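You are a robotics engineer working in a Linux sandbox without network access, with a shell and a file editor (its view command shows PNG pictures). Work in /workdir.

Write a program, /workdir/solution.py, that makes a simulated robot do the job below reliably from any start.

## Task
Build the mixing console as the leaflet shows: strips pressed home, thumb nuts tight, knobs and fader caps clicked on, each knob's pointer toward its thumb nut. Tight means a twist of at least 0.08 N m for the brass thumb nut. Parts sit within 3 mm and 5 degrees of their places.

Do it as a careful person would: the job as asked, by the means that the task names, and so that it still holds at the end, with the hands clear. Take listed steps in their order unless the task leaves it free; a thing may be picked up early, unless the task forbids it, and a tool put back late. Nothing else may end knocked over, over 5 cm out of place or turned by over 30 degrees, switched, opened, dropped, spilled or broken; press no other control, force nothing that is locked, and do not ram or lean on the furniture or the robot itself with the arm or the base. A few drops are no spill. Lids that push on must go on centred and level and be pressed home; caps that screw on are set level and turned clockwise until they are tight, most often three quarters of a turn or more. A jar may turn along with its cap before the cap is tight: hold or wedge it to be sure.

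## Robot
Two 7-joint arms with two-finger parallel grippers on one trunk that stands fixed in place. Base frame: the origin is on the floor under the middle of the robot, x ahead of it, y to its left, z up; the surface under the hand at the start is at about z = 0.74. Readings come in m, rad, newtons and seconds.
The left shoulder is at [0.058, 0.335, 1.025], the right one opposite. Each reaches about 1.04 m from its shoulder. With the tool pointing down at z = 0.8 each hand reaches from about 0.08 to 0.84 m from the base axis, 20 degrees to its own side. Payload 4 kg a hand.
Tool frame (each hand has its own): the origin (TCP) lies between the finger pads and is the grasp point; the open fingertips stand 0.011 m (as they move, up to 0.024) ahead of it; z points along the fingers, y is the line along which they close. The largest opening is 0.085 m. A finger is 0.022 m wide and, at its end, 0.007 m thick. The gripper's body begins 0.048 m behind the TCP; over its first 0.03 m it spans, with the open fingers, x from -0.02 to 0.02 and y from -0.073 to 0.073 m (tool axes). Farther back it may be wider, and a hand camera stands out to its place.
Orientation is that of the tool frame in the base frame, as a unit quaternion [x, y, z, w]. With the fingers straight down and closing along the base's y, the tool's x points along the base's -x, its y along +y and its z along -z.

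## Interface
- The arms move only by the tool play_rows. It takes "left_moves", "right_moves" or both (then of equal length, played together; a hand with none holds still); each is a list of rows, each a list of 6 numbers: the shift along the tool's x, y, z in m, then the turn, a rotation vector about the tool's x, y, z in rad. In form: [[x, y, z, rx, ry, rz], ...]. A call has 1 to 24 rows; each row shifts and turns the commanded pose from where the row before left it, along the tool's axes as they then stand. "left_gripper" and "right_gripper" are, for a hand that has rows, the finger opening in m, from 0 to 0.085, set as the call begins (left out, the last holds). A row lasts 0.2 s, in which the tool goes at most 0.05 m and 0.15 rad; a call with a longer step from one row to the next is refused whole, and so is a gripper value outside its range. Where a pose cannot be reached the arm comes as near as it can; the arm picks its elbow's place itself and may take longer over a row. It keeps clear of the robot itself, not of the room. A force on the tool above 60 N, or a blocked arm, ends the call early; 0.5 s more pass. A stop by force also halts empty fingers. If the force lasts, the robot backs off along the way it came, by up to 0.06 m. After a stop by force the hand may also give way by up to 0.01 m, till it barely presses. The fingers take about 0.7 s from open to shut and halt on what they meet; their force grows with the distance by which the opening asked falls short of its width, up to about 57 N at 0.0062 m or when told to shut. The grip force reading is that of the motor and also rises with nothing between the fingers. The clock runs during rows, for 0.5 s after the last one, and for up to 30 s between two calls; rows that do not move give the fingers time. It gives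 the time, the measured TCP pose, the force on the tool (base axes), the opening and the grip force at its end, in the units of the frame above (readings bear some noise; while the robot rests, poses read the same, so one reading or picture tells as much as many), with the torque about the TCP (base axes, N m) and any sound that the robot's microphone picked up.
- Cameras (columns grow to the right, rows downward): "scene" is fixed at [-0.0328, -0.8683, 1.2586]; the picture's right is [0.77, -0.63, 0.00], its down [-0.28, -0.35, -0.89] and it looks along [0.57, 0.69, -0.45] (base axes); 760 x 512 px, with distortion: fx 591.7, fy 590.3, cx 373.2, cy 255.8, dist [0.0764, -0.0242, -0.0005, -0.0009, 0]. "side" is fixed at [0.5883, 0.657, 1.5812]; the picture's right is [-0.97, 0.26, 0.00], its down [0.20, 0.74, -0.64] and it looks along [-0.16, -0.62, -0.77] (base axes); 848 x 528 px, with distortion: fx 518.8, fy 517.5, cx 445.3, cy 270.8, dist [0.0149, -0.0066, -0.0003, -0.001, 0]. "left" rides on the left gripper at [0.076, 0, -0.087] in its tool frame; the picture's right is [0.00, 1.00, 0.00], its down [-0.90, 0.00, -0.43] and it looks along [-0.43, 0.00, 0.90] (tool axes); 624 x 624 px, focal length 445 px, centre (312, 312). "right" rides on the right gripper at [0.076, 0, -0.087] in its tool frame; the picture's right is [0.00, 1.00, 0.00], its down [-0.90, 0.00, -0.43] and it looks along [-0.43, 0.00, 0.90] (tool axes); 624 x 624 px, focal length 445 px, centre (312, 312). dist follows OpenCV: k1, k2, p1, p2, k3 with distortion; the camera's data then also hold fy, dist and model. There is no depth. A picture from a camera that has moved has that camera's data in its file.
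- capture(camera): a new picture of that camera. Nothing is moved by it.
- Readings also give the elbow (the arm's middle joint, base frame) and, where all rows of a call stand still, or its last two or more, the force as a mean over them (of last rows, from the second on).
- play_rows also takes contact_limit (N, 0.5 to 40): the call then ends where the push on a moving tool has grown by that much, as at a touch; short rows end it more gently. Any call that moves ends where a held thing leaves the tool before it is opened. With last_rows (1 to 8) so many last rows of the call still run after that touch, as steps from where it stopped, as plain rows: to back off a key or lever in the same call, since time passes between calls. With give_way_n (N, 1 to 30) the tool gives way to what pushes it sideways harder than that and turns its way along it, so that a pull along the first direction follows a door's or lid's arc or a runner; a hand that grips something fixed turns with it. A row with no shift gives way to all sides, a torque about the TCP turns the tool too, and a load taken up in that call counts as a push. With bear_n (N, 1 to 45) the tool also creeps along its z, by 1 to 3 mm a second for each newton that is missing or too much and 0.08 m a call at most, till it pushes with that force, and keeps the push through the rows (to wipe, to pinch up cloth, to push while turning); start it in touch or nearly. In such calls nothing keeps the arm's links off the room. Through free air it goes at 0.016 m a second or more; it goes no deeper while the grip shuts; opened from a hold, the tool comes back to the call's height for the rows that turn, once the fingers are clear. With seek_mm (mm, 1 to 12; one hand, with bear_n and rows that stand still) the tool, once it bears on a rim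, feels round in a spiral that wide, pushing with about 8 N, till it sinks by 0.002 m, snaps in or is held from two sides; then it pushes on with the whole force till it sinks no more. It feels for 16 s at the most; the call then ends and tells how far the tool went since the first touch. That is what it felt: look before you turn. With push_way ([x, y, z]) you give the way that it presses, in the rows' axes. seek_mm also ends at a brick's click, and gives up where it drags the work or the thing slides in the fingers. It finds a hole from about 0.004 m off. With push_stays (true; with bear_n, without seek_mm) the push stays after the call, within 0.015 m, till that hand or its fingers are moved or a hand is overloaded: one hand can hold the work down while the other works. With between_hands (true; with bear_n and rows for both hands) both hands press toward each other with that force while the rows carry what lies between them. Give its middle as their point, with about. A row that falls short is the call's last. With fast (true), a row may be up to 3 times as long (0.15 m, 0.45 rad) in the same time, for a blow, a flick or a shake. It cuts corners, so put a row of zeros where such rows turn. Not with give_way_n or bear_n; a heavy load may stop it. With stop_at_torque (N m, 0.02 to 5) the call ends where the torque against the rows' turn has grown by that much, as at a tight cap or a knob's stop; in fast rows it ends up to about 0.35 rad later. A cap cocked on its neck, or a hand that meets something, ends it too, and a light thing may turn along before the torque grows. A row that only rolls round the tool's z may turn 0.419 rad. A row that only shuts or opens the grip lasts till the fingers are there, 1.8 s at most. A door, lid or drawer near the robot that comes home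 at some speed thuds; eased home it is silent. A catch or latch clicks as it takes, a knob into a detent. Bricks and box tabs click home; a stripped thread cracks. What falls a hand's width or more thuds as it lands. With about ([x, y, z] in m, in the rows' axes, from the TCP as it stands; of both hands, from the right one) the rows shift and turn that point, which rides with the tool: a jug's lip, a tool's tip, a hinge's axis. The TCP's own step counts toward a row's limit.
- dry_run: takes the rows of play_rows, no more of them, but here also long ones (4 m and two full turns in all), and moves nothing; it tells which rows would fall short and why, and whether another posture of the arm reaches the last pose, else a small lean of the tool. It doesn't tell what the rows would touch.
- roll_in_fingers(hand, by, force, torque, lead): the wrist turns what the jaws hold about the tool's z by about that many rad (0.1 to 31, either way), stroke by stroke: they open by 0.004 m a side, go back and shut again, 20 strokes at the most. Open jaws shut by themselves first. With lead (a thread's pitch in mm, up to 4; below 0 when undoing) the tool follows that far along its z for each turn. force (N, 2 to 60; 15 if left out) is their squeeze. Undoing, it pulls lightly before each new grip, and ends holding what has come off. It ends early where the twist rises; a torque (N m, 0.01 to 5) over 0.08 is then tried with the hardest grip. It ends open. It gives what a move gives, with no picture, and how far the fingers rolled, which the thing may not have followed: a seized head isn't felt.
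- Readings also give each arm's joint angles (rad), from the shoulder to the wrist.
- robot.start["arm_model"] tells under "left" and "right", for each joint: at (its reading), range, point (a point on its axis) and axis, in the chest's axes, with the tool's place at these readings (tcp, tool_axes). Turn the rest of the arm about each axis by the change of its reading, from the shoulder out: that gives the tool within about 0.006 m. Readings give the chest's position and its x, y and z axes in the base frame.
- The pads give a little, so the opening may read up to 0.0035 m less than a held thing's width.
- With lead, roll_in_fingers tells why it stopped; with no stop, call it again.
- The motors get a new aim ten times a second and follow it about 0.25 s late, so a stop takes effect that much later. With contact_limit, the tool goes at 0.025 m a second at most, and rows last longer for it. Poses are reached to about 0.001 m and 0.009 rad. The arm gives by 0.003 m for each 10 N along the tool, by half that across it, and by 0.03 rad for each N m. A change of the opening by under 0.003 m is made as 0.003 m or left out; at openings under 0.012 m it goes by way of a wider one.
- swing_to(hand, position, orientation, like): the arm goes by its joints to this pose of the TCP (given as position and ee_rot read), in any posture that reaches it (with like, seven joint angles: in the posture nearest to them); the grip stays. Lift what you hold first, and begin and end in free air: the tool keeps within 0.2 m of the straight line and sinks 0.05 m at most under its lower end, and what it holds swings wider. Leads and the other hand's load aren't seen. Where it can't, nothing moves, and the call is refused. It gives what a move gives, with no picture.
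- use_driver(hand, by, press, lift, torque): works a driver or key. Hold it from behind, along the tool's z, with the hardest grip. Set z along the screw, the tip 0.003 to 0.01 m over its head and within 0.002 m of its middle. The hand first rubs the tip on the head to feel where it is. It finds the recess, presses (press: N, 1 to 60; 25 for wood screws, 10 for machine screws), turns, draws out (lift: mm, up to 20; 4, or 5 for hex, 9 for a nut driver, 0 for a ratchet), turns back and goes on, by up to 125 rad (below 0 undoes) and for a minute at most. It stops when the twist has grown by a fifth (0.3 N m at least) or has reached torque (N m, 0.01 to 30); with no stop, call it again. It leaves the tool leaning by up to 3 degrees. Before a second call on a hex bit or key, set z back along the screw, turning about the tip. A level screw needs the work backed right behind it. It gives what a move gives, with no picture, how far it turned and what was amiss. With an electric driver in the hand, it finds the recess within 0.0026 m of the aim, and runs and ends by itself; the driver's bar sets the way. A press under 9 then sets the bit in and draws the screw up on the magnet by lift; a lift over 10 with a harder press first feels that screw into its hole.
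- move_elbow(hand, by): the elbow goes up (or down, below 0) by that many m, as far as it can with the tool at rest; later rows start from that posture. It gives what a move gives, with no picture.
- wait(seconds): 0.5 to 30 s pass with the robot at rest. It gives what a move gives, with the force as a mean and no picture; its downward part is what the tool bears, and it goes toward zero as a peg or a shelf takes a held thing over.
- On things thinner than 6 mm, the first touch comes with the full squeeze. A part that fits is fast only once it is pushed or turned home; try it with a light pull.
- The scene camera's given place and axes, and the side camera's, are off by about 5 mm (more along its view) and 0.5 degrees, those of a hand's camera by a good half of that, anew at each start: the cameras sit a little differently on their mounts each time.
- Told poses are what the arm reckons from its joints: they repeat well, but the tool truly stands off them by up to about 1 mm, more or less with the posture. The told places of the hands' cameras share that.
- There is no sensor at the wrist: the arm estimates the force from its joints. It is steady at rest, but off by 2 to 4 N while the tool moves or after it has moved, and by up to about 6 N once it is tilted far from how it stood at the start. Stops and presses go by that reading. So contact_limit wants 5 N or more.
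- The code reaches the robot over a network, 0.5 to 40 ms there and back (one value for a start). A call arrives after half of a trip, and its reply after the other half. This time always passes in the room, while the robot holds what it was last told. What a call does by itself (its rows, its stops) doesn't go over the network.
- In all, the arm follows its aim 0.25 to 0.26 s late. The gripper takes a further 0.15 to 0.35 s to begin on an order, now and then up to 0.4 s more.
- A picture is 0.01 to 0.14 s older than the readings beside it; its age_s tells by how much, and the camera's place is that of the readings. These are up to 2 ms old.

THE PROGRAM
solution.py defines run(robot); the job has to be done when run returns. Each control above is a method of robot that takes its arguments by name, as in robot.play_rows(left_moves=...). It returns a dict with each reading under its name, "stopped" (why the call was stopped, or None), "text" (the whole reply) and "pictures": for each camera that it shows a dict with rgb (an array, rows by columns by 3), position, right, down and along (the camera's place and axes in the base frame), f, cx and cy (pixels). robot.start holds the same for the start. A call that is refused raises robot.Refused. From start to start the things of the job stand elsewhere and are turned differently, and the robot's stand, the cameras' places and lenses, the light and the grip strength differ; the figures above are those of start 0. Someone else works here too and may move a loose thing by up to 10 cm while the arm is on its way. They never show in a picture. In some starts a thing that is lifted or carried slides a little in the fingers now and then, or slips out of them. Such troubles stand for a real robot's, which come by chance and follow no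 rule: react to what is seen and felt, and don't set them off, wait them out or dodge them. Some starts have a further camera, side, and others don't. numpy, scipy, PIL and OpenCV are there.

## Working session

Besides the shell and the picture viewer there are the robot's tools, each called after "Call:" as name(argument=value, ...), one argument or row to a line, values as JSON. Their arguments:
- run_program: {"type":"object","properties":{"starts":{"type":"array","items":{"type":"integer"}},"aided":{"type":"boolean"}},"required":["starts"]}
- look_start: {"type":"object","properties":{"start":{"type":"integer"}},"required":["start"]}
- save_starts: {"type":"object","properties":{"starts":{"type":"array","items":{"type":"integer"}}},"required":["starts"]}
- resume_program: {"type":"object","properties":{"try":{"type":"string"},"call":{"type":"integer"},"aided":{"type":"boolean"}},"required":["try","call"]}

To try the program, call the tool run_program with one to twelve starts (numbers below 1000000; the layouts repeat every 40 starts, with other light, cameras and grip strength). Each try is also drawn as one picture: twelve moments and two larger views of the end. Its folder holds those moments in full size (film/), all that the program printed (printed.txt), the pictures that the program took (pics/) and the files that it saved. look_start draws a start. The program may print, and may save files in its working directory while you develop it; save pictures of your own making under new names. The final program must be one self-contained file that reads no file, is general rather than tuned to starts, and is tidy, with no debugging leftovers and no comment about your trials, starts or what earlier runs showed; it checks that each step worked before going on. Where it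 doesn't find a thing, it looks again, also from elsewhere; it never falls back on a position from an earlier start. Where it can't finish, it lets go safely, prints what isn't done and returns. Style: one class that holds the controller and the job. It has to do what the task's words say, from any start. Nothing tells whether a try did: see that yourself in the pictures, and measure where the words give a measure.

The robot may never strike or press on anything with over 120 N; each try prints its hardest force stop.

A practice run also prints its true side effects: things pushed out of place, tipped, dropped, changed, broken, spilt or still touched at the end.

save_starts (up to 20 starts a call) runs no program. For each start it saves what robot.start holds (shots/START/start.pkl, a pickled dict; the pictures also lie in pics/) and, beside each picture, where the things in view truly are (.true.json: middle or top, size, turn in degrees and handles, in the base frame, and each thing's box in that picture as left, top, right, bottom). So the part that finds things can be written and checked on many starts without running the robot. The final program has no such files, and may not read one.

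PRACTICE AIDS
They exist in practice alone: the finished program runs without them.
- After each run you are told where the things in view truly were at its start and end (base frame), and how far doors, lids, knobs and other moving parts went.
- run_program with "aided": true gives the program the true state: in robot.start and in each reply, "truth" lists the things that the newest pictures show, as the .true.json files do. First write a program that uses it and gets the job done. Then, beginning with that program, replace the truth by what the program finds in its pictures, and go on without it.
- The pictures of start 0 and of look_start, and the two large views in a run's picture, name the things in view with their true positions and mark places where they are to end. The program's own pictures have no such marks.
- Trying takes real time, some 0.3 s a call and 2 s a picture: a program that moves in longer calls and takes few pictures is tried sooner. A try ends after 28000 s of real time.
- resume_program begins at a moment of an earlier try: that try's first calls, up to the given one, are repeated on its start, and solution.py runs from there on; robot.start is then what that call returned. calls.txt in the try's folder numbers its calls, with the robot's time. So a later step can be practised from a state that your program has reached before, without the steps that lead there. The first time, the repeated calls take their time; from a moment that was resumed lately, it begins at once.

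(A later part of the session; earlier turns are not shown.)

```bash
cd /workdir && sed -n 260,703p src/e_job.py
```

```text
        bays = COLOURS if kind == "nut" else [bay]
        return len(self.candidates(kind, bay)) - sum((kind, other) not in self.fitted for other in bays)

    def lose_track(self, place):
        self.lead, self.blanks = place, []

    def take_in(self, views):
        """Brings the map up to date: forgets parts that are gone, and adds or corrects those in view."""
        for view in views:
            self.loose = [part for part in self.loose if not is_gone(view, part, self.fixed() + self.loose)]
        for colour in set(COLOURS) - {thing.colour for thing in self.large_things() if thing.kind == "strip"}:
            strip = find_strip(views, colour, self.large_things())
            self.loose += [strip] if strip else []
        for view in views:
            for blob in part_blobs(view, self.large_things()):
                old = [part for part in self.loose if family(part.kind, part.colour) == (blob.colour, False)
                       and np.linalg.norm((middle(part) - blob.place)[:2]) < 0.015]
                fresh = all(np.linalg.norm(blank - blob.place) > 0.015 for blank in self.blanks)
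                clearer = all(part.doubt > 0.05 + range_doubt(view, blob.place) for part in old)
                if self.wanted(blob.colour) and fresh and clearer:
                    new = identify(view, blob, self.wanted(blob.colour), self.large_things())
                    if all(new.doubt < part.doubt for part in old):
                        self.loose = reduce(without, old, self.loose) + [new]

    def inspect(self, part):
        """Looks closely at a doubtful part from three sides, and corrects the map."""
        place, colour, is_strip = handle(part), *family(part.kind, part.colour)
        rolls = [*self.rolls(), *self.rolls()[::-2] / 2]
        looks = (self.look_at(place, distance + 0.06 * is_strip, roll) for distance in (0.1, 0.18) for roll in rolls)
        views = list(islice(filter(None, looks), 3))
        self.loose = without(self.loose, part)
        others, seen = self.fixed() + [other for other in self.loose if other.sure], None
        if views and is_strip:
            seen = inspect_strip(views, colour, place, others)
        elif views and self.wanted(colour):
            seen = inspect_part(views, colour, self.wanted(colour), place, others)
        if seen is None:
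            self.blanks.append(place)
            return
        seen.sure, seen.doubt = True, 0
        self.loose = [other for other in self.loose if np.linalg.norm(handle(other) - handle(seen)) > 0.012] + [seen]

    def clear_doubts(self, seats):
        """Inspects what may be mistaken in the map while parts for these seats are lacking; False if some still are."""
        while True:
            lacking = {family(*seat) for seat in seats if self.surplus(*seat) < 0}
            suspects = [part for part in self.loose if family(part.kind, part.colour) in lacking
                        and (not part.sure or part.doubt > 0 and self.surplus(part.kind, part.colour) > 0)]
            if not suspects:
                return not lacking
            self.inspect(min(suspects, key=lambda part: (part.sure, np.linalg.norm(middle(part) - self.tool()[:3, 3]))))

    def search(self, seats, rolls=(0, 2.1, -2.1)):
        """Looks for lacking parts: round the place where one was lost, then over the whole bench from other sides."""
        looks = list(product(rolls, SEARCH_SPOTS))
        if self.lead is not None:
            near = sorted(SEARCH_SPOTS, key=lambda spot: np.linalg.norm(spot - self.lead[:2]))[:3]
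            looks = [*product(self.rolls(), [self.lead[:2]]), *product(rolls, near), *looks]
        for roll, spot in looks:
            if self.clear_doubts(seats):
                return
            view = self.look_at(np.r_[spot, TABLE_Z], 0.26, roll)
            if view is not None:
                self.take_in([view])
        self.clear_doubts(seats)

    def locate_console(self, view):
        """Measures the console's pose anew; False if the view does not show it where it was."""
        others = self.loose + ([moved(self.held, view.hand.frame @ self.held.frame)] if self.held else [])
        fit = fit_edges([view], self.assembly(), others, [0.003, 0.003, 0.001, 0, 0, 0.01], (12, 6, 3))
        if fit.count < 80 or fit.share < 0.42:
            return False
        self.console = moved(self.console, fit.frame)
        return True

    def recover_console(self):
        """Looks at the console from afar, in case it has moved."""
        for roll in self.rolls():
            view = self.look_at(middle(self.console), 0.28, roll)
            found, mapped = view and find_console([view]), self.console
            if found:
                found = moved(found, shifted(found.frame, UP * (TABLE_Z - found.frame[2, 3])))
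                self.console = mapped if is_near(found.frame, mapped.frame, 5 * MM, 0.04) else found
                if self.locate_console(view):
                    return self.take_in([] if self.held else [view])
                self.console = mapped
        raise RuntimeError("the console is not where it was")

    def examine(self, part):
        """Measures a loose part from where the hand is; None if it does not lie as the map has it."""
        view, others = self.look(), self.fixed() + without(self.loose, part)
        if part.kind == "strip":
            seen = examine_strip(view, part, others)
        else:
            seen = examine_part(view, part, self.wanted(hue(part.kind, part.colour)), others)
        if seen is None:
            part.sure, part.doubt = False, 0
            self.lose_track(handle(part))
        else:
            seen.doubt = 0
            self.loose = without(self.loose, part) + [seen]
        self.take_in([view])
        return seen

    # Handling

    def pick(self, part, plan):
        """Grips a part; False if it lies otherwise than planned, so that a new plan is needed."""
        self.use(plan.hand)
        grasp, expected = plan.grasp, part.frame @ plan.grasp.frame
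        self.travel(backed(expected, HOVER), grasp.opening)
        part = self.examine(part)
        if part is None:
            self.misgrips.append(expected)
        if part is None or not is_near(expected, part.frame @ grasp.frame, 0.012, 0.25):
            return False
        frame = part.frame @ grasp.frame
        if part.kind != "strip" and len(grasp.rests) > 1:
            frame = shifted(frame, OVERREACH * frame[:3, 2] * [1, 1, 0])
        self.glide([backed(frame, HOVER), backed(frame, 0.045)])
        self.settle(backed(frame, 0.022))
        if self.feel(frame) or is_near(self.tool(), frame, 2.5 * MM, 0.05):
            self.grip(0)
            if abs(self.opening() - grasp.width) < 1.8 * MM:
                self.loose = without(self.loose, part)
                shortfall = (inverse(self.tool()) @ frame)[:3, 3] * [1, 0, 1]
                self.held = moved(part, shifted(inverse(grasp.frame), shortfall))
                self.held.width, self.held.grasp = self.opening(), grasp
                return True
            self.grip(grasp.opening)
        self.misgrips.append(frame)
        self.glide([backed(frame, HOVER)])
        part = self.examine(part)
        if part is not None:
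            part.sure = False
        return False

    def drag(self, part):
        """Slides a hemmed-in part into the open, with the closed fingertips on it; False if there is no way."""
        plan = plan_drag(part, self.fixed() + without(self.loose, part), self.effort)
        if plan is None:
            return False
        self.use(plan.hand)
        self.travel(backed(plan.touch, HOVER), 0)
        self.settle(backed(plan.touch, 0.012))
        self.feel(backed(plan.touch, -0.003))
        start = self.tool()
        self.feel(shifted(start, plan.shift - MM * UP), 12.0)
        part.frame = shifted(part.frame, (self.tool() - start)[:3, 3] * [1, 1, 0])
        self.lose_track(middle(part))
        self.glide([backed(self.tool(), HOVER)])
        return True

    def let_go(self, play):
        """Opens the fingers a little and draws the hand back along them."""
        width, self.held = self.held.width, None
        self.grip(width + play)
        self.glide([backed(self.tool(), 0.045)])

    def leave(self, frame):
        """Lets go of the held part, which stays loose in this pose."""
        self.loose.append(moved(self.held, frame))
        self.let_go(self.held.grasp.opening - self.held.grasp.width)

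    def set_down(self, rest):
        """Puts the held part on the bench."""
        self.travel(shifted(rest, 0.026 * UP) @ inverse(self.held.frame))
        if self.held.kind == "strip":
            self.measure_held(self.look())
        self.glide([shifted(rest, 0.01 * UP) @ inverse(self.held.frame)])
        self.feel(shifted(rest, -0.004 * UP) @ inverse(self.held.frame), 5.0, 0.002)
        self.leave(rest)

    def put_aside(self):
        """Puts the held part on a free place of the bench, if there is one."""
        part, choice = moved(self.held, self.tool() @ self.held.frame), [(0, self.hand, self.held.grasp)]
        for underside in self.held.grasp.rests.values():
            plan = plan_rest(part, choice, choice, underside, self.bench, self.fixed() + self.loose)
            if plan is not None:
                return self.set_down(plan.rest)

    def put_down(self):
        """Lowers the held part where it is until it touches, and lets go."""
        self.feel(shifted(self.tool(), -clearance(moved(self.held, self.tool() @ self.held.frame)) * UP))
        self.leave(self.tool() @ self.held.frame)

    def measure_held(self, view):
        """Measures how the part sits in the fingers; gives the share of its edges that agree."""
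        tool = view.hand.frame
        fit = fit_in_hand(view, moved(self.held, tool @ self.held.frame), self.fixed() + self.loose)
        self.held = moved(self.held, inverse(tool) @ fit.frame)
        return fit.share

    def seat_in(self, view, kind, bay, others):
        """The pose of a seat; that of a knob or cap is taken from its own strip, as a view shows it."""
        seat = self.console.frame @ seat_of(kind, bay)
        if kind in ("strip", "nut"):
            return seat
        assembly = self.assembly()
        strip = next(thing for thing in assembly if (thing.kind, thing.colour) == ("strip", bay))
        fit = fit_edges([view], [strip], without(assembly, strip) + others, [0.3 * MM, 0.3 * MM, 0, 0, 0, 0.002], (3,))
        return fit.frame @ inverse(strip.frame) @ seat

    def aim(self, bay):
        """From one picture of both: the tool pose that puts the held part into its seat."""
        view = self.look()
        if not self.locate_console(view):
            raise RuntimeError("the console has moved")
        if self.measure_held(view) < 0.4:
            raise RuntimeError(f"the {self.held.kind} sits askew in the fingers")
        part = moved(self.held, view.hand.frame @ self.held.frame)
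        seat = self.seat_in(view, part.kind, bay, [part])
        if part.kind == "nut":
            seat = pose(yawed(np.arctan2(part.frame[1, 0], part.frame[0, 0])), seat[:3, 3])
        return seat @ inverse(self.held.frame)

    def height_over(self, frame):
        return self.tool()[2, 3] - frame[2, 3]

    def insert(self, bay):
        """Lowers the held part into its bay or onto its stud, shaft or lever, and pushes on what snaps in."""
        kind, entry = self.held.kind, ENTRY[self.held.kind]
        goal = self.console.frame @ seat_of(kind, bay) @ inverse(self.held.frame)
        self.travel(aloft(self.hand, goal, self.load(), self.floor()))
        self.feel(shifted(goal, (entry + 0.006) * UP), stride=0.006)
        entered, misses, self.snaps = min(entry - 2.4 * MM, 0.009), 0, 0
        for _ in range(20):
            goal = self.aim(bay)
            error = np.linalg.norm((goal - self.tool())[:2, 3]) + 0.06 * np.linalg.norm((goal - self.tool())[:2, 0])
            reach, angle = 0.5 * MM * np.sqrt(max(misses - 1, 0)), 2.4 * misses
            goal = shifted(goal, reach * np.array([np.cos(angle), np.sin(angle), 0]))
            self.settle(shifted(goal, (entry + 0.003) * UP))
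            if error > 0.003 + reach:
                continue
            self.feel(shifted(goal, -0.001 * UP), 8.0)
            if entered < self.height_over(goal) < entry - 0.9 * MM:
                self.feel(shifted(self.tool(), -self.height_over(goal) * UP), 12.0)
            if self.height_over(goal) < entered:
                if kind == "nut":
                    return
                self.press(FULL_PUSH if kind == "strip" else GRIPPED_PUSH)
                if self.snaps > 0 or self.height_over(goal) < 3.5 * MM:
                    return
            early = self.height_over(goal) - entry
            self.glide([shifted(self.tool(), (0.004 + max(-early, 0)) * UP)])
            misses += 1
            if early > 2 * MM:
                self.held, misses = moved(self.held, shifted(self.held.frame, early * UP)), 0
        raise RuntimeError(f"the {kind} does not go on")

    def press(self, limit):
        """Pushes straight down, harder step by step, until something snaps home; then eases off."""
        rest, start, aim = self.force(), self.tool()[:3, 3], np.zeros(3)
        while self.snaps < 1 and self.force()[2] - rest[2] < limit and -aim[2] < 0.012 + 1.3 * limit * PUSH_GIVE:
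            step = np.r_[(self.force() - rest)[:2] * 0.3 * MM, -3 * MM]
            aim += step
            if not self.nudge(step):
                return
        load = self.force()[2] - rest[2]
        if load > 3:
            self.nudge((self.tool()[:3, 3] - start - aim) * (1 - 3 / load))

    def press_top(self, part):
        """Pushes a part into its seat with the closed fingertips."""
        top = apply(part.frame, np.array([0, TAB_Y * MM * (part.kind == "strip"), part.shape.corners[-1, 2]]))
        frame = pose(yawed(tool_numbers(self.tool())[5]) @ DOWN, top + tip_reach(0) * UP)
        self.grip(0)
        self.settle(shifted(frame, 0.01 * UP))
        self.feel(shifted(frame, -0.002 * UP))
        self.press(FULL_PUSH)
        self.glide([backed(self.tool(), 0.03)], 0.03)

    def press_strips(self):
        """Presses the fitted strips once more, as a push from the side may have popped one out."""
        for strip in self.assembly()[1:]:
            if strip.kind == "strip":
                _, hand, grasp = fitting_options("strip", strip.frame, [])[0]
                self.use(hand)
                self.travel(backed(strip.frame @ grasp.frame, 0.045), 0)
                self.snaps = 0
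                self.press_top(strip)
        self.popped = False

    def screw(self, nut):
        """Turns the held nut down its stud into this pose and lets go; True if it is tight."""
        self.held, place = None, (nut.frame @ nut.grasp.frame)[:3, 3] + 3 * MM * UP
        for _ in range(5):
            self.call("roll_in_fingers", hand=self.hand, by=31.0, force=20.0, torque=NUT_TORQUE, lead=1.0)
            tight = "rose to the torque" in self.state["text"]
            if tight or self.opening() < 3 * MM:
                break
            self.glide([tool_frame([*place, 0, 0, tool_numbers(self.tool())[5]])])  # The hand drifts as it rolls.
        self.grip(PARTS["nut"].width * MM + 0.008)
        self.glide([backed(self.tool(), 0.045)])
        return tight

    def drive_home(self, bay):
        """Lets go of the held part, which sits on its seat, once it is screwed or pressed home, and checks it."""
        part = moved(self.held, self.console.frame @ seat_of(self.held.kind, bay))
        if part.kind == "nut":
            home = self.screw(part)
        else:
            self.let_go(0.008)
            if self.snaps < 1:
                self.press_top(part)
            home = self.snaps > 0
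        if not home:
            part.sure = False
            self.loose.append(part)
            raise RuntimeError(f"the {part.kind} did not go home")
        self.check_seat(part, bay)

    def check_seat(self, part, bay):
        """Looks whether a part sits in its seat, and turns a knob until its pointer is right."""
        for _ in range(4):
            view = self.look()
            self.locate_console(view)
            seat = self.seat_in(view, part.kind, bay, [part])
            fit = fit_seated(view, moved(part, seat), self.assembly() + self.loose)
            error = inverse(seat) @ fit.frame
            if fit.share < 0.35 or np.linalg.norm(error[:3, 3]) > 3.5 * MM:
                self.lose_track(seat[:3, 3])
                raise RuntimeError(f"the {part.kind} is not in its seat")
            turn = np.arctan2(error[1, 0], error[0, 0])
            if "knob" not in part.kind or abs(turn) < POINTER_SLACK:
                self.fitted[part.kind, bay] = moved(part, seat_of(part.kind, bay))
                return
            self.twist(seat @ part.grasp.frame, part.grasp.width, np.clip(-turn, -0.35, 0.35))
        raise RuntimeError("its pointer is not toward the thumb nut")

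    def twist(self, frame, width, angle):
        """Grips a fitted knob at a tool pose and turns it."""
        self.settle(backed(frame, 0.022))
        self.feel(frame)
        self.grip(0)
        self.glide([pose(yawed(angle) @ self.tool()[:3, :3], self.tool()[:3, 3])])
        self.grip(width + 0.008)
        self.glide([backed(self.tool(), 0.045)])

    def bring(self, kind, bay):
        """Fetches a part, by way of other places on the bench if need be, and fits it."""
        for _ in range(10):
            seat = self.console.frame @ seat_of(kind, bay)
            if not fitting_options(kind, seat, self.fixed()):
                raise RuntimeError("the hands cannot get at its seat")
            self.search([(kind, bay)])
            parts = self.candidates(kind, bay)
            plans = ((part, plan_part(part, seat, self.fixed(), self.loose, self.bench, self.effort)) for part in parts)
            part, plan = next(((part, plan) for part, plan in plans if plan), (None, None))
            if plan is None:
                for part in parts:
                    part.sure = False
                if not any(self.drag(part) for part in parts):
                    raise RuntimeError("the hands cannot get at it" if parts else "it is not in sight")
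            elif not self.pick(part, plan):
                continue
            elif self.feel(shifted(self.tool(), 0.02 * UP), 15.0, 0.01):
                if plan.rest is None:
                    self.insert(bay)
                    return self.drive_home(bay)
                self.set_down(plan.rest)
            elif np.linalg.norm((part.frame - seat)[:2, 3]) < 3 * MM and is_upright(part):
                self.snaps = 1  # It lies in its seat and holds against a pull.
                return self.drive_home(bay)
            else:
                self.misgrips.append(self.tool())
                self.leave(part.frame)
        raise RuntimeError("it could not be picked up")

    def back_off(self):
        """After a failure: gets the hand free and makes sure of the console."""
        self.glide([shifted(self.tool(), (0.005 if self.held else 0.05) * UP)])
        if self.lead is None or self.held or np.linalg.norm(self.lead - middle(self.console)) < 0.2:
            self.recover_console()

    def draw_console_near(self):
        """Slides the console a little by a wall between its bays, if the arms would not reach all its seats."""
        home = self.console.frame
        for _ in range(3):
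            if worst_stretch(self.console.frame) < FULL_STRETCH - 6 * MM:
                return
            goal = plan_console(self.console, home, self.loose)
            walls = [pose(yawed(flip) @ DOWN, (x * MM, y * MM, 0.062))
                     for x, y, flip in product((-69, -27, 15), (-40, -5, 30), (np.pi / 2, -np.pi / 2))]
            _, hand, wall = min(((max(working_strain(hand, frame @ wall) for frame in (self.console.frame, goal))
                                  + 30 * np.linalg.norm(wall[:2, 3]), hand, wall) for hand in HANDS for wall in walls),
                                key=lambda option: option[0])
            self.use(hand)
            self.travel(backed(self.console.frame @ wall, HOVER), 0.022)
            if self.locate_console(self.look()):
                self.settle(backed(self.console.frame @ wall, 0.02))
                if self.feel(self.console.frame @ wall):
                    self.haul(wall, goal)
                self.glide([backed(self.tool(), 0.05)])
            self.recover_console()

    def haul(self, wall, goal):
        """Grips the console by a wall and slides it to a pose, making up for what the arm and the fingers give."""
        turn = rotation_vector(goal[:3, :3] @ self.console.frame[:3, :3].T)[2]
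        frame = goal @ wall
        self.grip(0)
        for _ in range(3):
            self.glide([pose(yawed(np.clip(turn, -GRIP_GIVE, GRIP_GIVE)) @ frame[:3, :3], frame[:3, 3])], stride=0.004)
        self.console = moved(self.console, goal)
        self.grip(0.022)

    def attempt(self, action, *seat):
        """Runs an action; if it fails in any way, says why and gives False."""
        try:
            action(*seat)
            return True
        except Exception as trouble:
            print(f"{name_of(*seat)}: {trouble}" if seat else trouble)
            return False

    def fill(self, kind, bay):
        """Tries a few times to fill one seat, and ends with an empty hand."""
        for _ in range(8):
            if (kind, bay) in self.fitted or self.state["time_s"] > PATIENCE:
                return
            if not self.attempt(self.bring, kind, bay):
                self.attempt(self.back_off)
            for release in (self.put_aside, self.put_down):
                if self.held:
                    self.attempt(release)
            if self.popped and not self.held:
                self.attempt(self.press_strips)

    def build(self):
        """Does the leaflet's steps in their order and says what is left undone."""
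        if self.attempt(self.survey) or self.attempt(self.park) and self.attempt(self.survey):
            self.attempt(self.draw_console_near)
            for kind in STEPS:
                for bay in COLOURS:
                    self.fill(kind, bay)
                if any((kind, bay) not in self.fitted for bay in COLOURS):
                    break
        self.attempt(self.park)
        undone = [name_of(*seat) for seat in SEATS if seat not in self.fitted]
        print("Not done: " + ", ".join(undone) if undone else "The console is built.")


def run(robot):
    ConsoleBuilder(robot).build()
```

```bash
cd /workdir && cat src/b_vision.py; cat dev/wrap.py
```

```text
# Seeing

# Typical tones (red/green, blue/green) of each kind of pixel, in light, sheen and shade.
SWATCHES = ((TABLE, 0.0, 0.0), (TABLE, 0.08, -0.14), (GREY, -0.12, 0.27), (WOOD, 0.22, 0.07),
            (RED, 0.9, 0.13), (RED, 0.52, 0.17), (YELLOW, 0.0, -0.55), (YELLOW, 0.15, -0.7),
            (GREEN, -0.6, -0.12), (GREEN, -0.42, 0.03), (BLUE, -0.5, 0.7), (BLUE, -0.36, 0.55))


def tones_of(rgb):
    logs = np.log(rgb + 10.0)
    return np.stack([logs.mean(-1), logs[..., 0] - logs[..., 1], logs[..., 2] - logs[..., 1]], -1)


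def told_camera(picture):
    left, _, right = np.linalg.svd(np.array([picture["right"], picture["down"], picture["along"]]).T)
    return pose(left @ right, picture["position"])


def table_tone(pictures):
    """The table top's tone in one camera: that of most of the bright, warm pixels in its middle."""
    tones = np.vstack([tones_of(p["rgb"][150:375:3, ::3].astype(np.float32)).reshape(-1, 3) for p in pictures])
    tones = tones[(tones[:, 2] < -0.15) & (tones[:, 0] > np.median(tones[:, 0]) - 0.15)]
    return np.median(tones, axis=0)


def make_view(picture, mount, tone, hand):
    """A picture with its camera's pose, each pixel's tone and sort, and the hand that shows in it."""
    rgb = picture["rgb"].astype(np.float32)
    smooth = tones_of(cv2.GaussianBlur(rgb, (0, 0), 0.7)) - tone
    swatches = np.array(SWATCHES)
    closest = ((smooth[..., None, 1:] - swatches[:, 1:]) ** 2).sum(-1).argmin(-1)
    sorts = swatches[closest, 0].astype(np.uint8)
    sorts[np.isin(sorts, (TABLE, GREY)) & (smooth[..., 0] < -0.75)] = DARK
    return SimpleNamespace(rgb=rgb, tones=smooth, sorts=sorts, frame=told_camera(picture) @ mount, hand=hand,
                           focal=picture["f"], centre=np.array([picture["cx"], picture["cy"]]) - 0.5,
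                           size=np.array(rgb.shape[1::-1]))


def project(view, points):
    local = (points - view.frame[:3, 3]) @ view.frame[:3, :3]
    return local[..., :2] / np.maximum(local[..., 2:], 1e-3) * view.focal + view.centre


def rays_through(view, pixels):
    flat = (pixels - view.centre) / view.focal
    return unit(np.concatenate([flat, np.ones_like(flat[..., :1])], -1)) @ view.frame[:3, :3].T


def on_level(view, pixels, height):
    rays, eye = rays_through(view, pixels), view.frame[:3, 3]
    return eye + rays * (height - eye[2]) / np.minimum(rays[..., 2:], -1e-3)


def inside(view, pixels, margin=0):
    return ((pixels >= margin) & (pixels <= view.size - 1 - margin)).all(-1)


def sample(image, pixels):
    pixels = pixels.astype(np.float32)
    return cv2.remap(image, pixels[..., 0], pixels[..., 1], cv2.INTER_LINEAR, borderMode=cv2.BORDER_REPLICATE)


def nearest(view, pixels):
    """The indices of the view's pixels that are nearest to some places in it."""
    return tuple(np.round(np.clip(pixels.reshape(-1, 2), 0, view.size - 1)).astype(int).T[::-1])


def visible_share(view, thing, others):
    """The share of a thing that is in the picture and not behind other things or the fingers."""
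    eye, points = view.frame[:3, 3], apply(thing.frame, thing.shape.surface[::3])
    length = cast(eye, unit(points - eye), [view.hand, *others])[0]
    return np.mean(inside(view, project(view, points), 2) & (length > np.linalg.norm(points - eye, axis=1) - 2 * MM))


def contour(thing, eye):
    """A thing's edge points and their directions, with the sides of its cylinders as the eye sees them."""
    form, local_eye = thing.shape, apply(inverse(thing.frame), eye)
    points, tangents = [form.edges], [form.tangents]
    for solid in form.solids[(form.solids[:, 6] > 0) & (form.solids[:, 5] > 3 * MM)]:
        toward = local_eye[:2] - solid[:2]
        spread = np.arccos(min(1.0, solid[3] / np.linalg.norm(toward)))
        run = np.outer(np.linspace(-0.8, 0.8, 8) * solid[5], UP)
        for angle in np.arctan2(toward[1], toward[0]) + np.array([-spread, spread]):
            points.append(solid[:3] + solid[3] * np.array([np.cos(angle), np.sin(angle), 0]) + run)
            tangents.append(np.tile(UP, (len(run), 1)))
    return apply(thing.frame, np.vstack(points)), np.vstack(tangents) @ thing.frame[:3, :3].T


def find_edges(view, group, others, reach):
    """Looks across each visible edge of some things for the change of paint that belongs there."""
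    eye = view.frame[:3, 3]
    points, tangents = (np.vstack(a) for a in zip(*(contour(thing, eye) for thing in group)))
    pixels = project(view, points)
    along = unit(project(view, points + 0.1 * MM * tangents) - pixels)
    keep = inside(view, pixels, reach + 3)
    points, pixels, along = points[keep], pixels[keep], along[keep]
    across = along[:, ::-1] * [1, -1]
    scene = [*group, view.hand, *others]
    probes = pixels + np.array([0.0, -1.0, 1.0, -4.0, 4.0])[:, None, None] * across
    length, paint, _ = (a.reshape(5, -1) for a in cast(eye, rays_through(view, probes.reshape(-1, 2)), scene))
    expected = (TONES[paint[2]] - TONES[paint[1]]) * [0.4, 1, 1]
    keep = ((length[0] > np.linalg.norm(points - eye, axis=1) - 0.7 * MM) & (paint != HAND).all(0)
            & ~np.isin(paint[1:3], (WOOD, MIRROR)).any(0) & (np.linalg.norm(expected, axis=1) > 0.19))
    points, pixels, along, across, expected = (a[keep] for a in (points, pixels, along, across, expected))
    if len(points) == 0:
        return SimpleNamespace(points=points, across=across, found=pixels, good=keep[keep])
    steps = np.arange(-reach - 1, reach + 1.01, 0.5)
    line = pixels[:, None] + steps[:, None] * across[:, None]
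    rgb = sum(sample(view.rgb, line + side * along[:, None]) for side in (-1, 0, 1)) / 3
    tones = tones_of(rgb) * [0.4, 1, 1]
    change = tones[:, 4:] - tones[:, :-4]
    wanted = np.einsum("nsk,nk->ns", change, unit(expected))
    agreement = np.clip(wanted / (np.linalg.norm(change, axis=2) + 0.02), 0, 1)
    sharpness = np.linalg.norm(rgb[:, 3:-1] - rgb[:, 1:-3], axis=2)
    steps, rows = steps[2:-2], np.arange(len(points))
    response = np.sqrt(np.maximum(wanted, 0) * sharpness) * agreement * np.exp(-0.5 * (steps / reach) ** 2)
    best = response.argmax(1)
    window = np.abs(steps - steps[best, None]) <= 1.5
    weight = np.maximum(sharpness - 0.5 * np.max(sharpness * window, axis=1, keepdims=True), 0) * window + 1e-9 * window
    offset = (weight * steps).sum(1) / weight.sum(1)
    strong = wanted[rows, best] > np.maximum(0.04, 0.1 * np.linalg.norm(expected, axis=1))
    good = strong & (np.abs(offset) < reach - 0.4)
    return SimpleNamespace(points=points, across=across, found=pixels + offset[:, None] * across, good=good)


def fit_edges(views, group, others, slack, reaches=(10, 5, 3), axes=np.eye(3), mount_slack=(0,) * 6):
    """Moves a group of things as one until their edges lie on those in the views.

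    The slack tells how far it may be off: three shifts and three turns along the given axes.
    With mount_slack the views' common camera mount is corrected too.  The result holds the first
    thing's frame, that correction, and the number and share of the edge points that agree.
    """
    pivot = middle(group[0])
    stiffness = np.diag(1 / (np.r_[slack, mount_slack] + 1e-7) ** 2)
    state = np.zeros(12)

    def placed():
        turn = rotation(axes @ state[3:6])
        motion = pose(turn, pivot + axes @ state[:3] - turn @ pivot)
        mount = pose(rotation(state[9:]), state[6:9])
        return motion, mount, [moved(view, view.frame @ mount) for view in views]

    for reach in reaches:
        motion, mount, cameras = placed()
        edges = [find_edges(view, [moved(t, motion @ t.frame) for t in group], others, reach) for view in cameras]
        anchors = [apply(inverse(motion), e.points[e.good]) for e in edges]
        for scale in (reach / 2, reach / 4, reach / 6, reach / 6):
            motion, mount, cameras = placed()
            rows, errors = [], []
            for view, edge, anchor in zip(cameras, edges, anchors):
                points, across, turn = apply(motion, anchor), edge.across[edge.good], view.frame[:3, :3]
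                local = (points - view.frame[:3, 3]) @ turn
                pull = np.c_[across, -(across * local[:, :2]).sum(1) / local[:, 2]] * view.focal / local[:, 2:]
                push = pull @ turn.T
                rows.append(np.c_[push @ axes, np.cross(points - pivot, push) @ axes, -pull, -np.cross(local, pull)])
                errors.append(((edge.found[edge.good] - project(view, points)) * across).sum(1))
            rows, errors = np.vstack(rows), np.concatenate(errors)
            weighted = rows.T * (0.5 / (1 + (errors / scale) ** 2))
            normal = weighted @ rows + stiffness
            state += np.linalg.solve(normal, weighted @ errors - stiffness @ state)
    motion, mount, _ = placed()
    count = int(np.sum(np.abs(errors) < 1.2))
    return SimpleNamespace(frame=motion @ group[0].frame, mount=mount, count=count, shift=state[:6],
                           share=count / max(1, sum(len(e.points) for e in edges)),
                           doubt=np.sqrt(np.diag(np.linalg.inv(normal)))[:6])


import pickle, time, traceback, sys
np.set_printoptions(suppress=True, linewidth=220, precision=1)
LOG = open("log.txt", "w")
def log(*a):
    print(*a, file=LOG); LOG.flush()
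def yaw_of(f): return np.degrees(np.arctan2(-f[0, 1], f[1, 1]))
def brief(f): return "[%.1f %.1f %.1f|%.1f t%.1f]" % (*(f[:3, 3] * 1000), yaw_of(f), np.degrees(np.arccos(min(1, abs(f[2, 2])))))
def pack(t):
    if isinstance(t, SimpleNamespace): return {k: pack(v) for k, v in vars(t).items() if k != "shape"} | {"_thing": 1}
    if isinstance(t, list): return [pack(x) for x in t]
    if isinstance(t, dict): return {k: pack(v) for k, v in t.items()}
    return t
def unpack(t):
    if isinstance(t, dict) and "_thing" in t: return SimpleNamespace(**{k: unpack(v) for k, v in t.items() if k != "_thing"}, **({"shape": shape(t["kind"], t["colour"])} if "kind" in t else {}))
    if isinstance(t, list): return [unpack(x) for x in t]
    if isinstance(t, dict): return {k: unpack(v) for k, v in t.items()}
    return t
_fit_edges = fit_edges
def fit_edges(views, group, others, slack, *a, **k):
    r = _fit_edges(views, group, others, slack, *a, **k)
    log("      fit", group[0].kind, r.shift * 1000, r.count, "%.2f" % r.share)
    return r
class Dev(ConsoleBuilder):
    calls = 0; pics = 0; t0 = time.time()
    def snapshot(self): return pack({k: v for k, v in vars(self).items() if k not in ("robot", "state") and not callable(v)})
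    def call(self, control, **a):
        r = super().call(control, **a); self.calls += 1; h = self.hand
        extra = [l[:110] for l in r["text"].split("\n") if l and not l.startswith(("left", "right", "chest", "time_s", "truth"))]
        log("   c%d t%.0f %s n%d %s" % (self.calls, r["time_s"], h[0], len(a.get(h + "_moves", [])), "L" if "contact_limit" in a else ""), brief(self.tool()), "w%.1f" % (r[h + "_width"] * 1000), self.force(), "q%.1f,%.1f,%.1f r%.2f/%.2f" % (*r[h + "_joint angles"][:3], self.roll(h), posture(h, self.tool()).roll), extra or "")
        return r
    def picture(self):
        o = self.robot.capture(camera=self.hand); p = o["pictures"][self.hand]; self.calls += 1; self.pics += 1
        hand = make_thing("hand", self.opening(), self.tool())
        pickle.dump(dict(pic={k: v for k, v in p.items() if k != "rgb"}, png=cv2.imencode(".png", p["rgb"])[1], tool=self.tool(), opening=self.opening(), state=self.snapshot(), truth=o.get("truth"), by=sys._getframe(2).f_code.co_name), open("v%03d.pkl" % self.pics, "wb"))
        log("   c%d PIC v%03d" % (self.calls, self.pics), sys._getframe(2).f_code.co_name)
        return p, hand
    def bring(self, kind, bay):
        log("== bring", kind, COLOURS[bay], "call", self.calls, "real %.0f" % (time.time() - self.t0))
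        pickle.dump(self.snapshot(), open("s%04d.pkl" % self.calls, "wb"))
        try: return super().bring(kind, bay)
        except Exception as e:
            log("!! ", repr(e)); raise
    def pick(self, part, plan):
        log(" pick", part.kind, brief(part.frame), plan.hand, "tool", brief(part.frame @ plan.grasp.frame), "rest", None if plan.rest is None else brief(plan.rest))
        r = super().pick(part, plan)
        if not r: log(" REPLAN")
        return r
    def aim(self, bay):
        g = super().aim(bay)
        log("  aim", None if g is None else (brief(g), "held", brief(self.held.frame)))
        return g
    def inspect(self, part):
        log(" INSPECT", part.kind, part.colour, brief(part.frame), part.sure, "%.2f" % part.doubt)
        n = list(self.loose); super().inspect(part)
        log(" inspected", [(p.kind, p.colour, brief(p.frame)) for p in self.loose if not any(p is q for q in n)])
    def take_in(self, views):
        n = list(self.loose); t = time.process_time(); super().take_in(views)
        d = lambda a, b: [(p.kind, p.colour, brief(p.frame), bool(p.sure), round(p.doubt, 2)) for p in a if not any(p is q for q in b)]
        if d(n, self.loose) or d(self.loose, n): log("  take_in %.1fs" % (time.process_time() - t), "-", d(n, self.loose), "+", d(self.loose, n))
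    def examine(self, part):
        r = super().examine(part); log("  examine", r and brief(r.frame)); return r
    def attempt(self, action, *arguments):
        def logged(*a):
            try: return action(*a)
            except Exception as e:
                log("!! attempt", action.__name__, repr(e))
                if not isinstance(e, RuntimeError): log(traceback.format_exc())
                raise
        return super().attempt(logged, *arguments)
    def twist(self, frame, width, angle):
        log(" TWIST %.1f" % np.degrees(angle)); print("twist %.1f" % np.degrees(angle)); return super().twist(frame, width, angle)
    def drag(self, part):
        log(" DRAG", part.kind, brief(part.frame)); r = super().drag(part); log(" dragged", r, brief(part.frame)); print("drag", r); return r
    def straighten(self):
        log(" STRAIGHTEN"); return super().straighten()
    def press_top(self, part):
        log(" PRESS_TOP"); return super().press_top(part)
    def survey(self):
        super().survey()
        log("survey", brief(self.console.frame), self.leaflet and brief(self.leaflet.frame), len(self.loose), {h: (m[:3, 3] * 1000, rotation_vector(m[:3, :3]) * 1000) for h, m in self.mounts.items()})
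        pickle.dump(self.snapshot(), open("map.pkl", "wb"))
        print("survey", len(self.loose), "t", self.state["time_s"], "real %.0f" % (time.time() - self.t0))
def run(robot):
    d = Dev(robot)
    try:
        MAIN(d)
    except Exception:
        log(traceback.format_exc()); print(traceback.format_exc()[-700:])
    print("t", d.state["time_s"], "real %.0f" % (time.time() - d.t0), "calls", d.calls)
```

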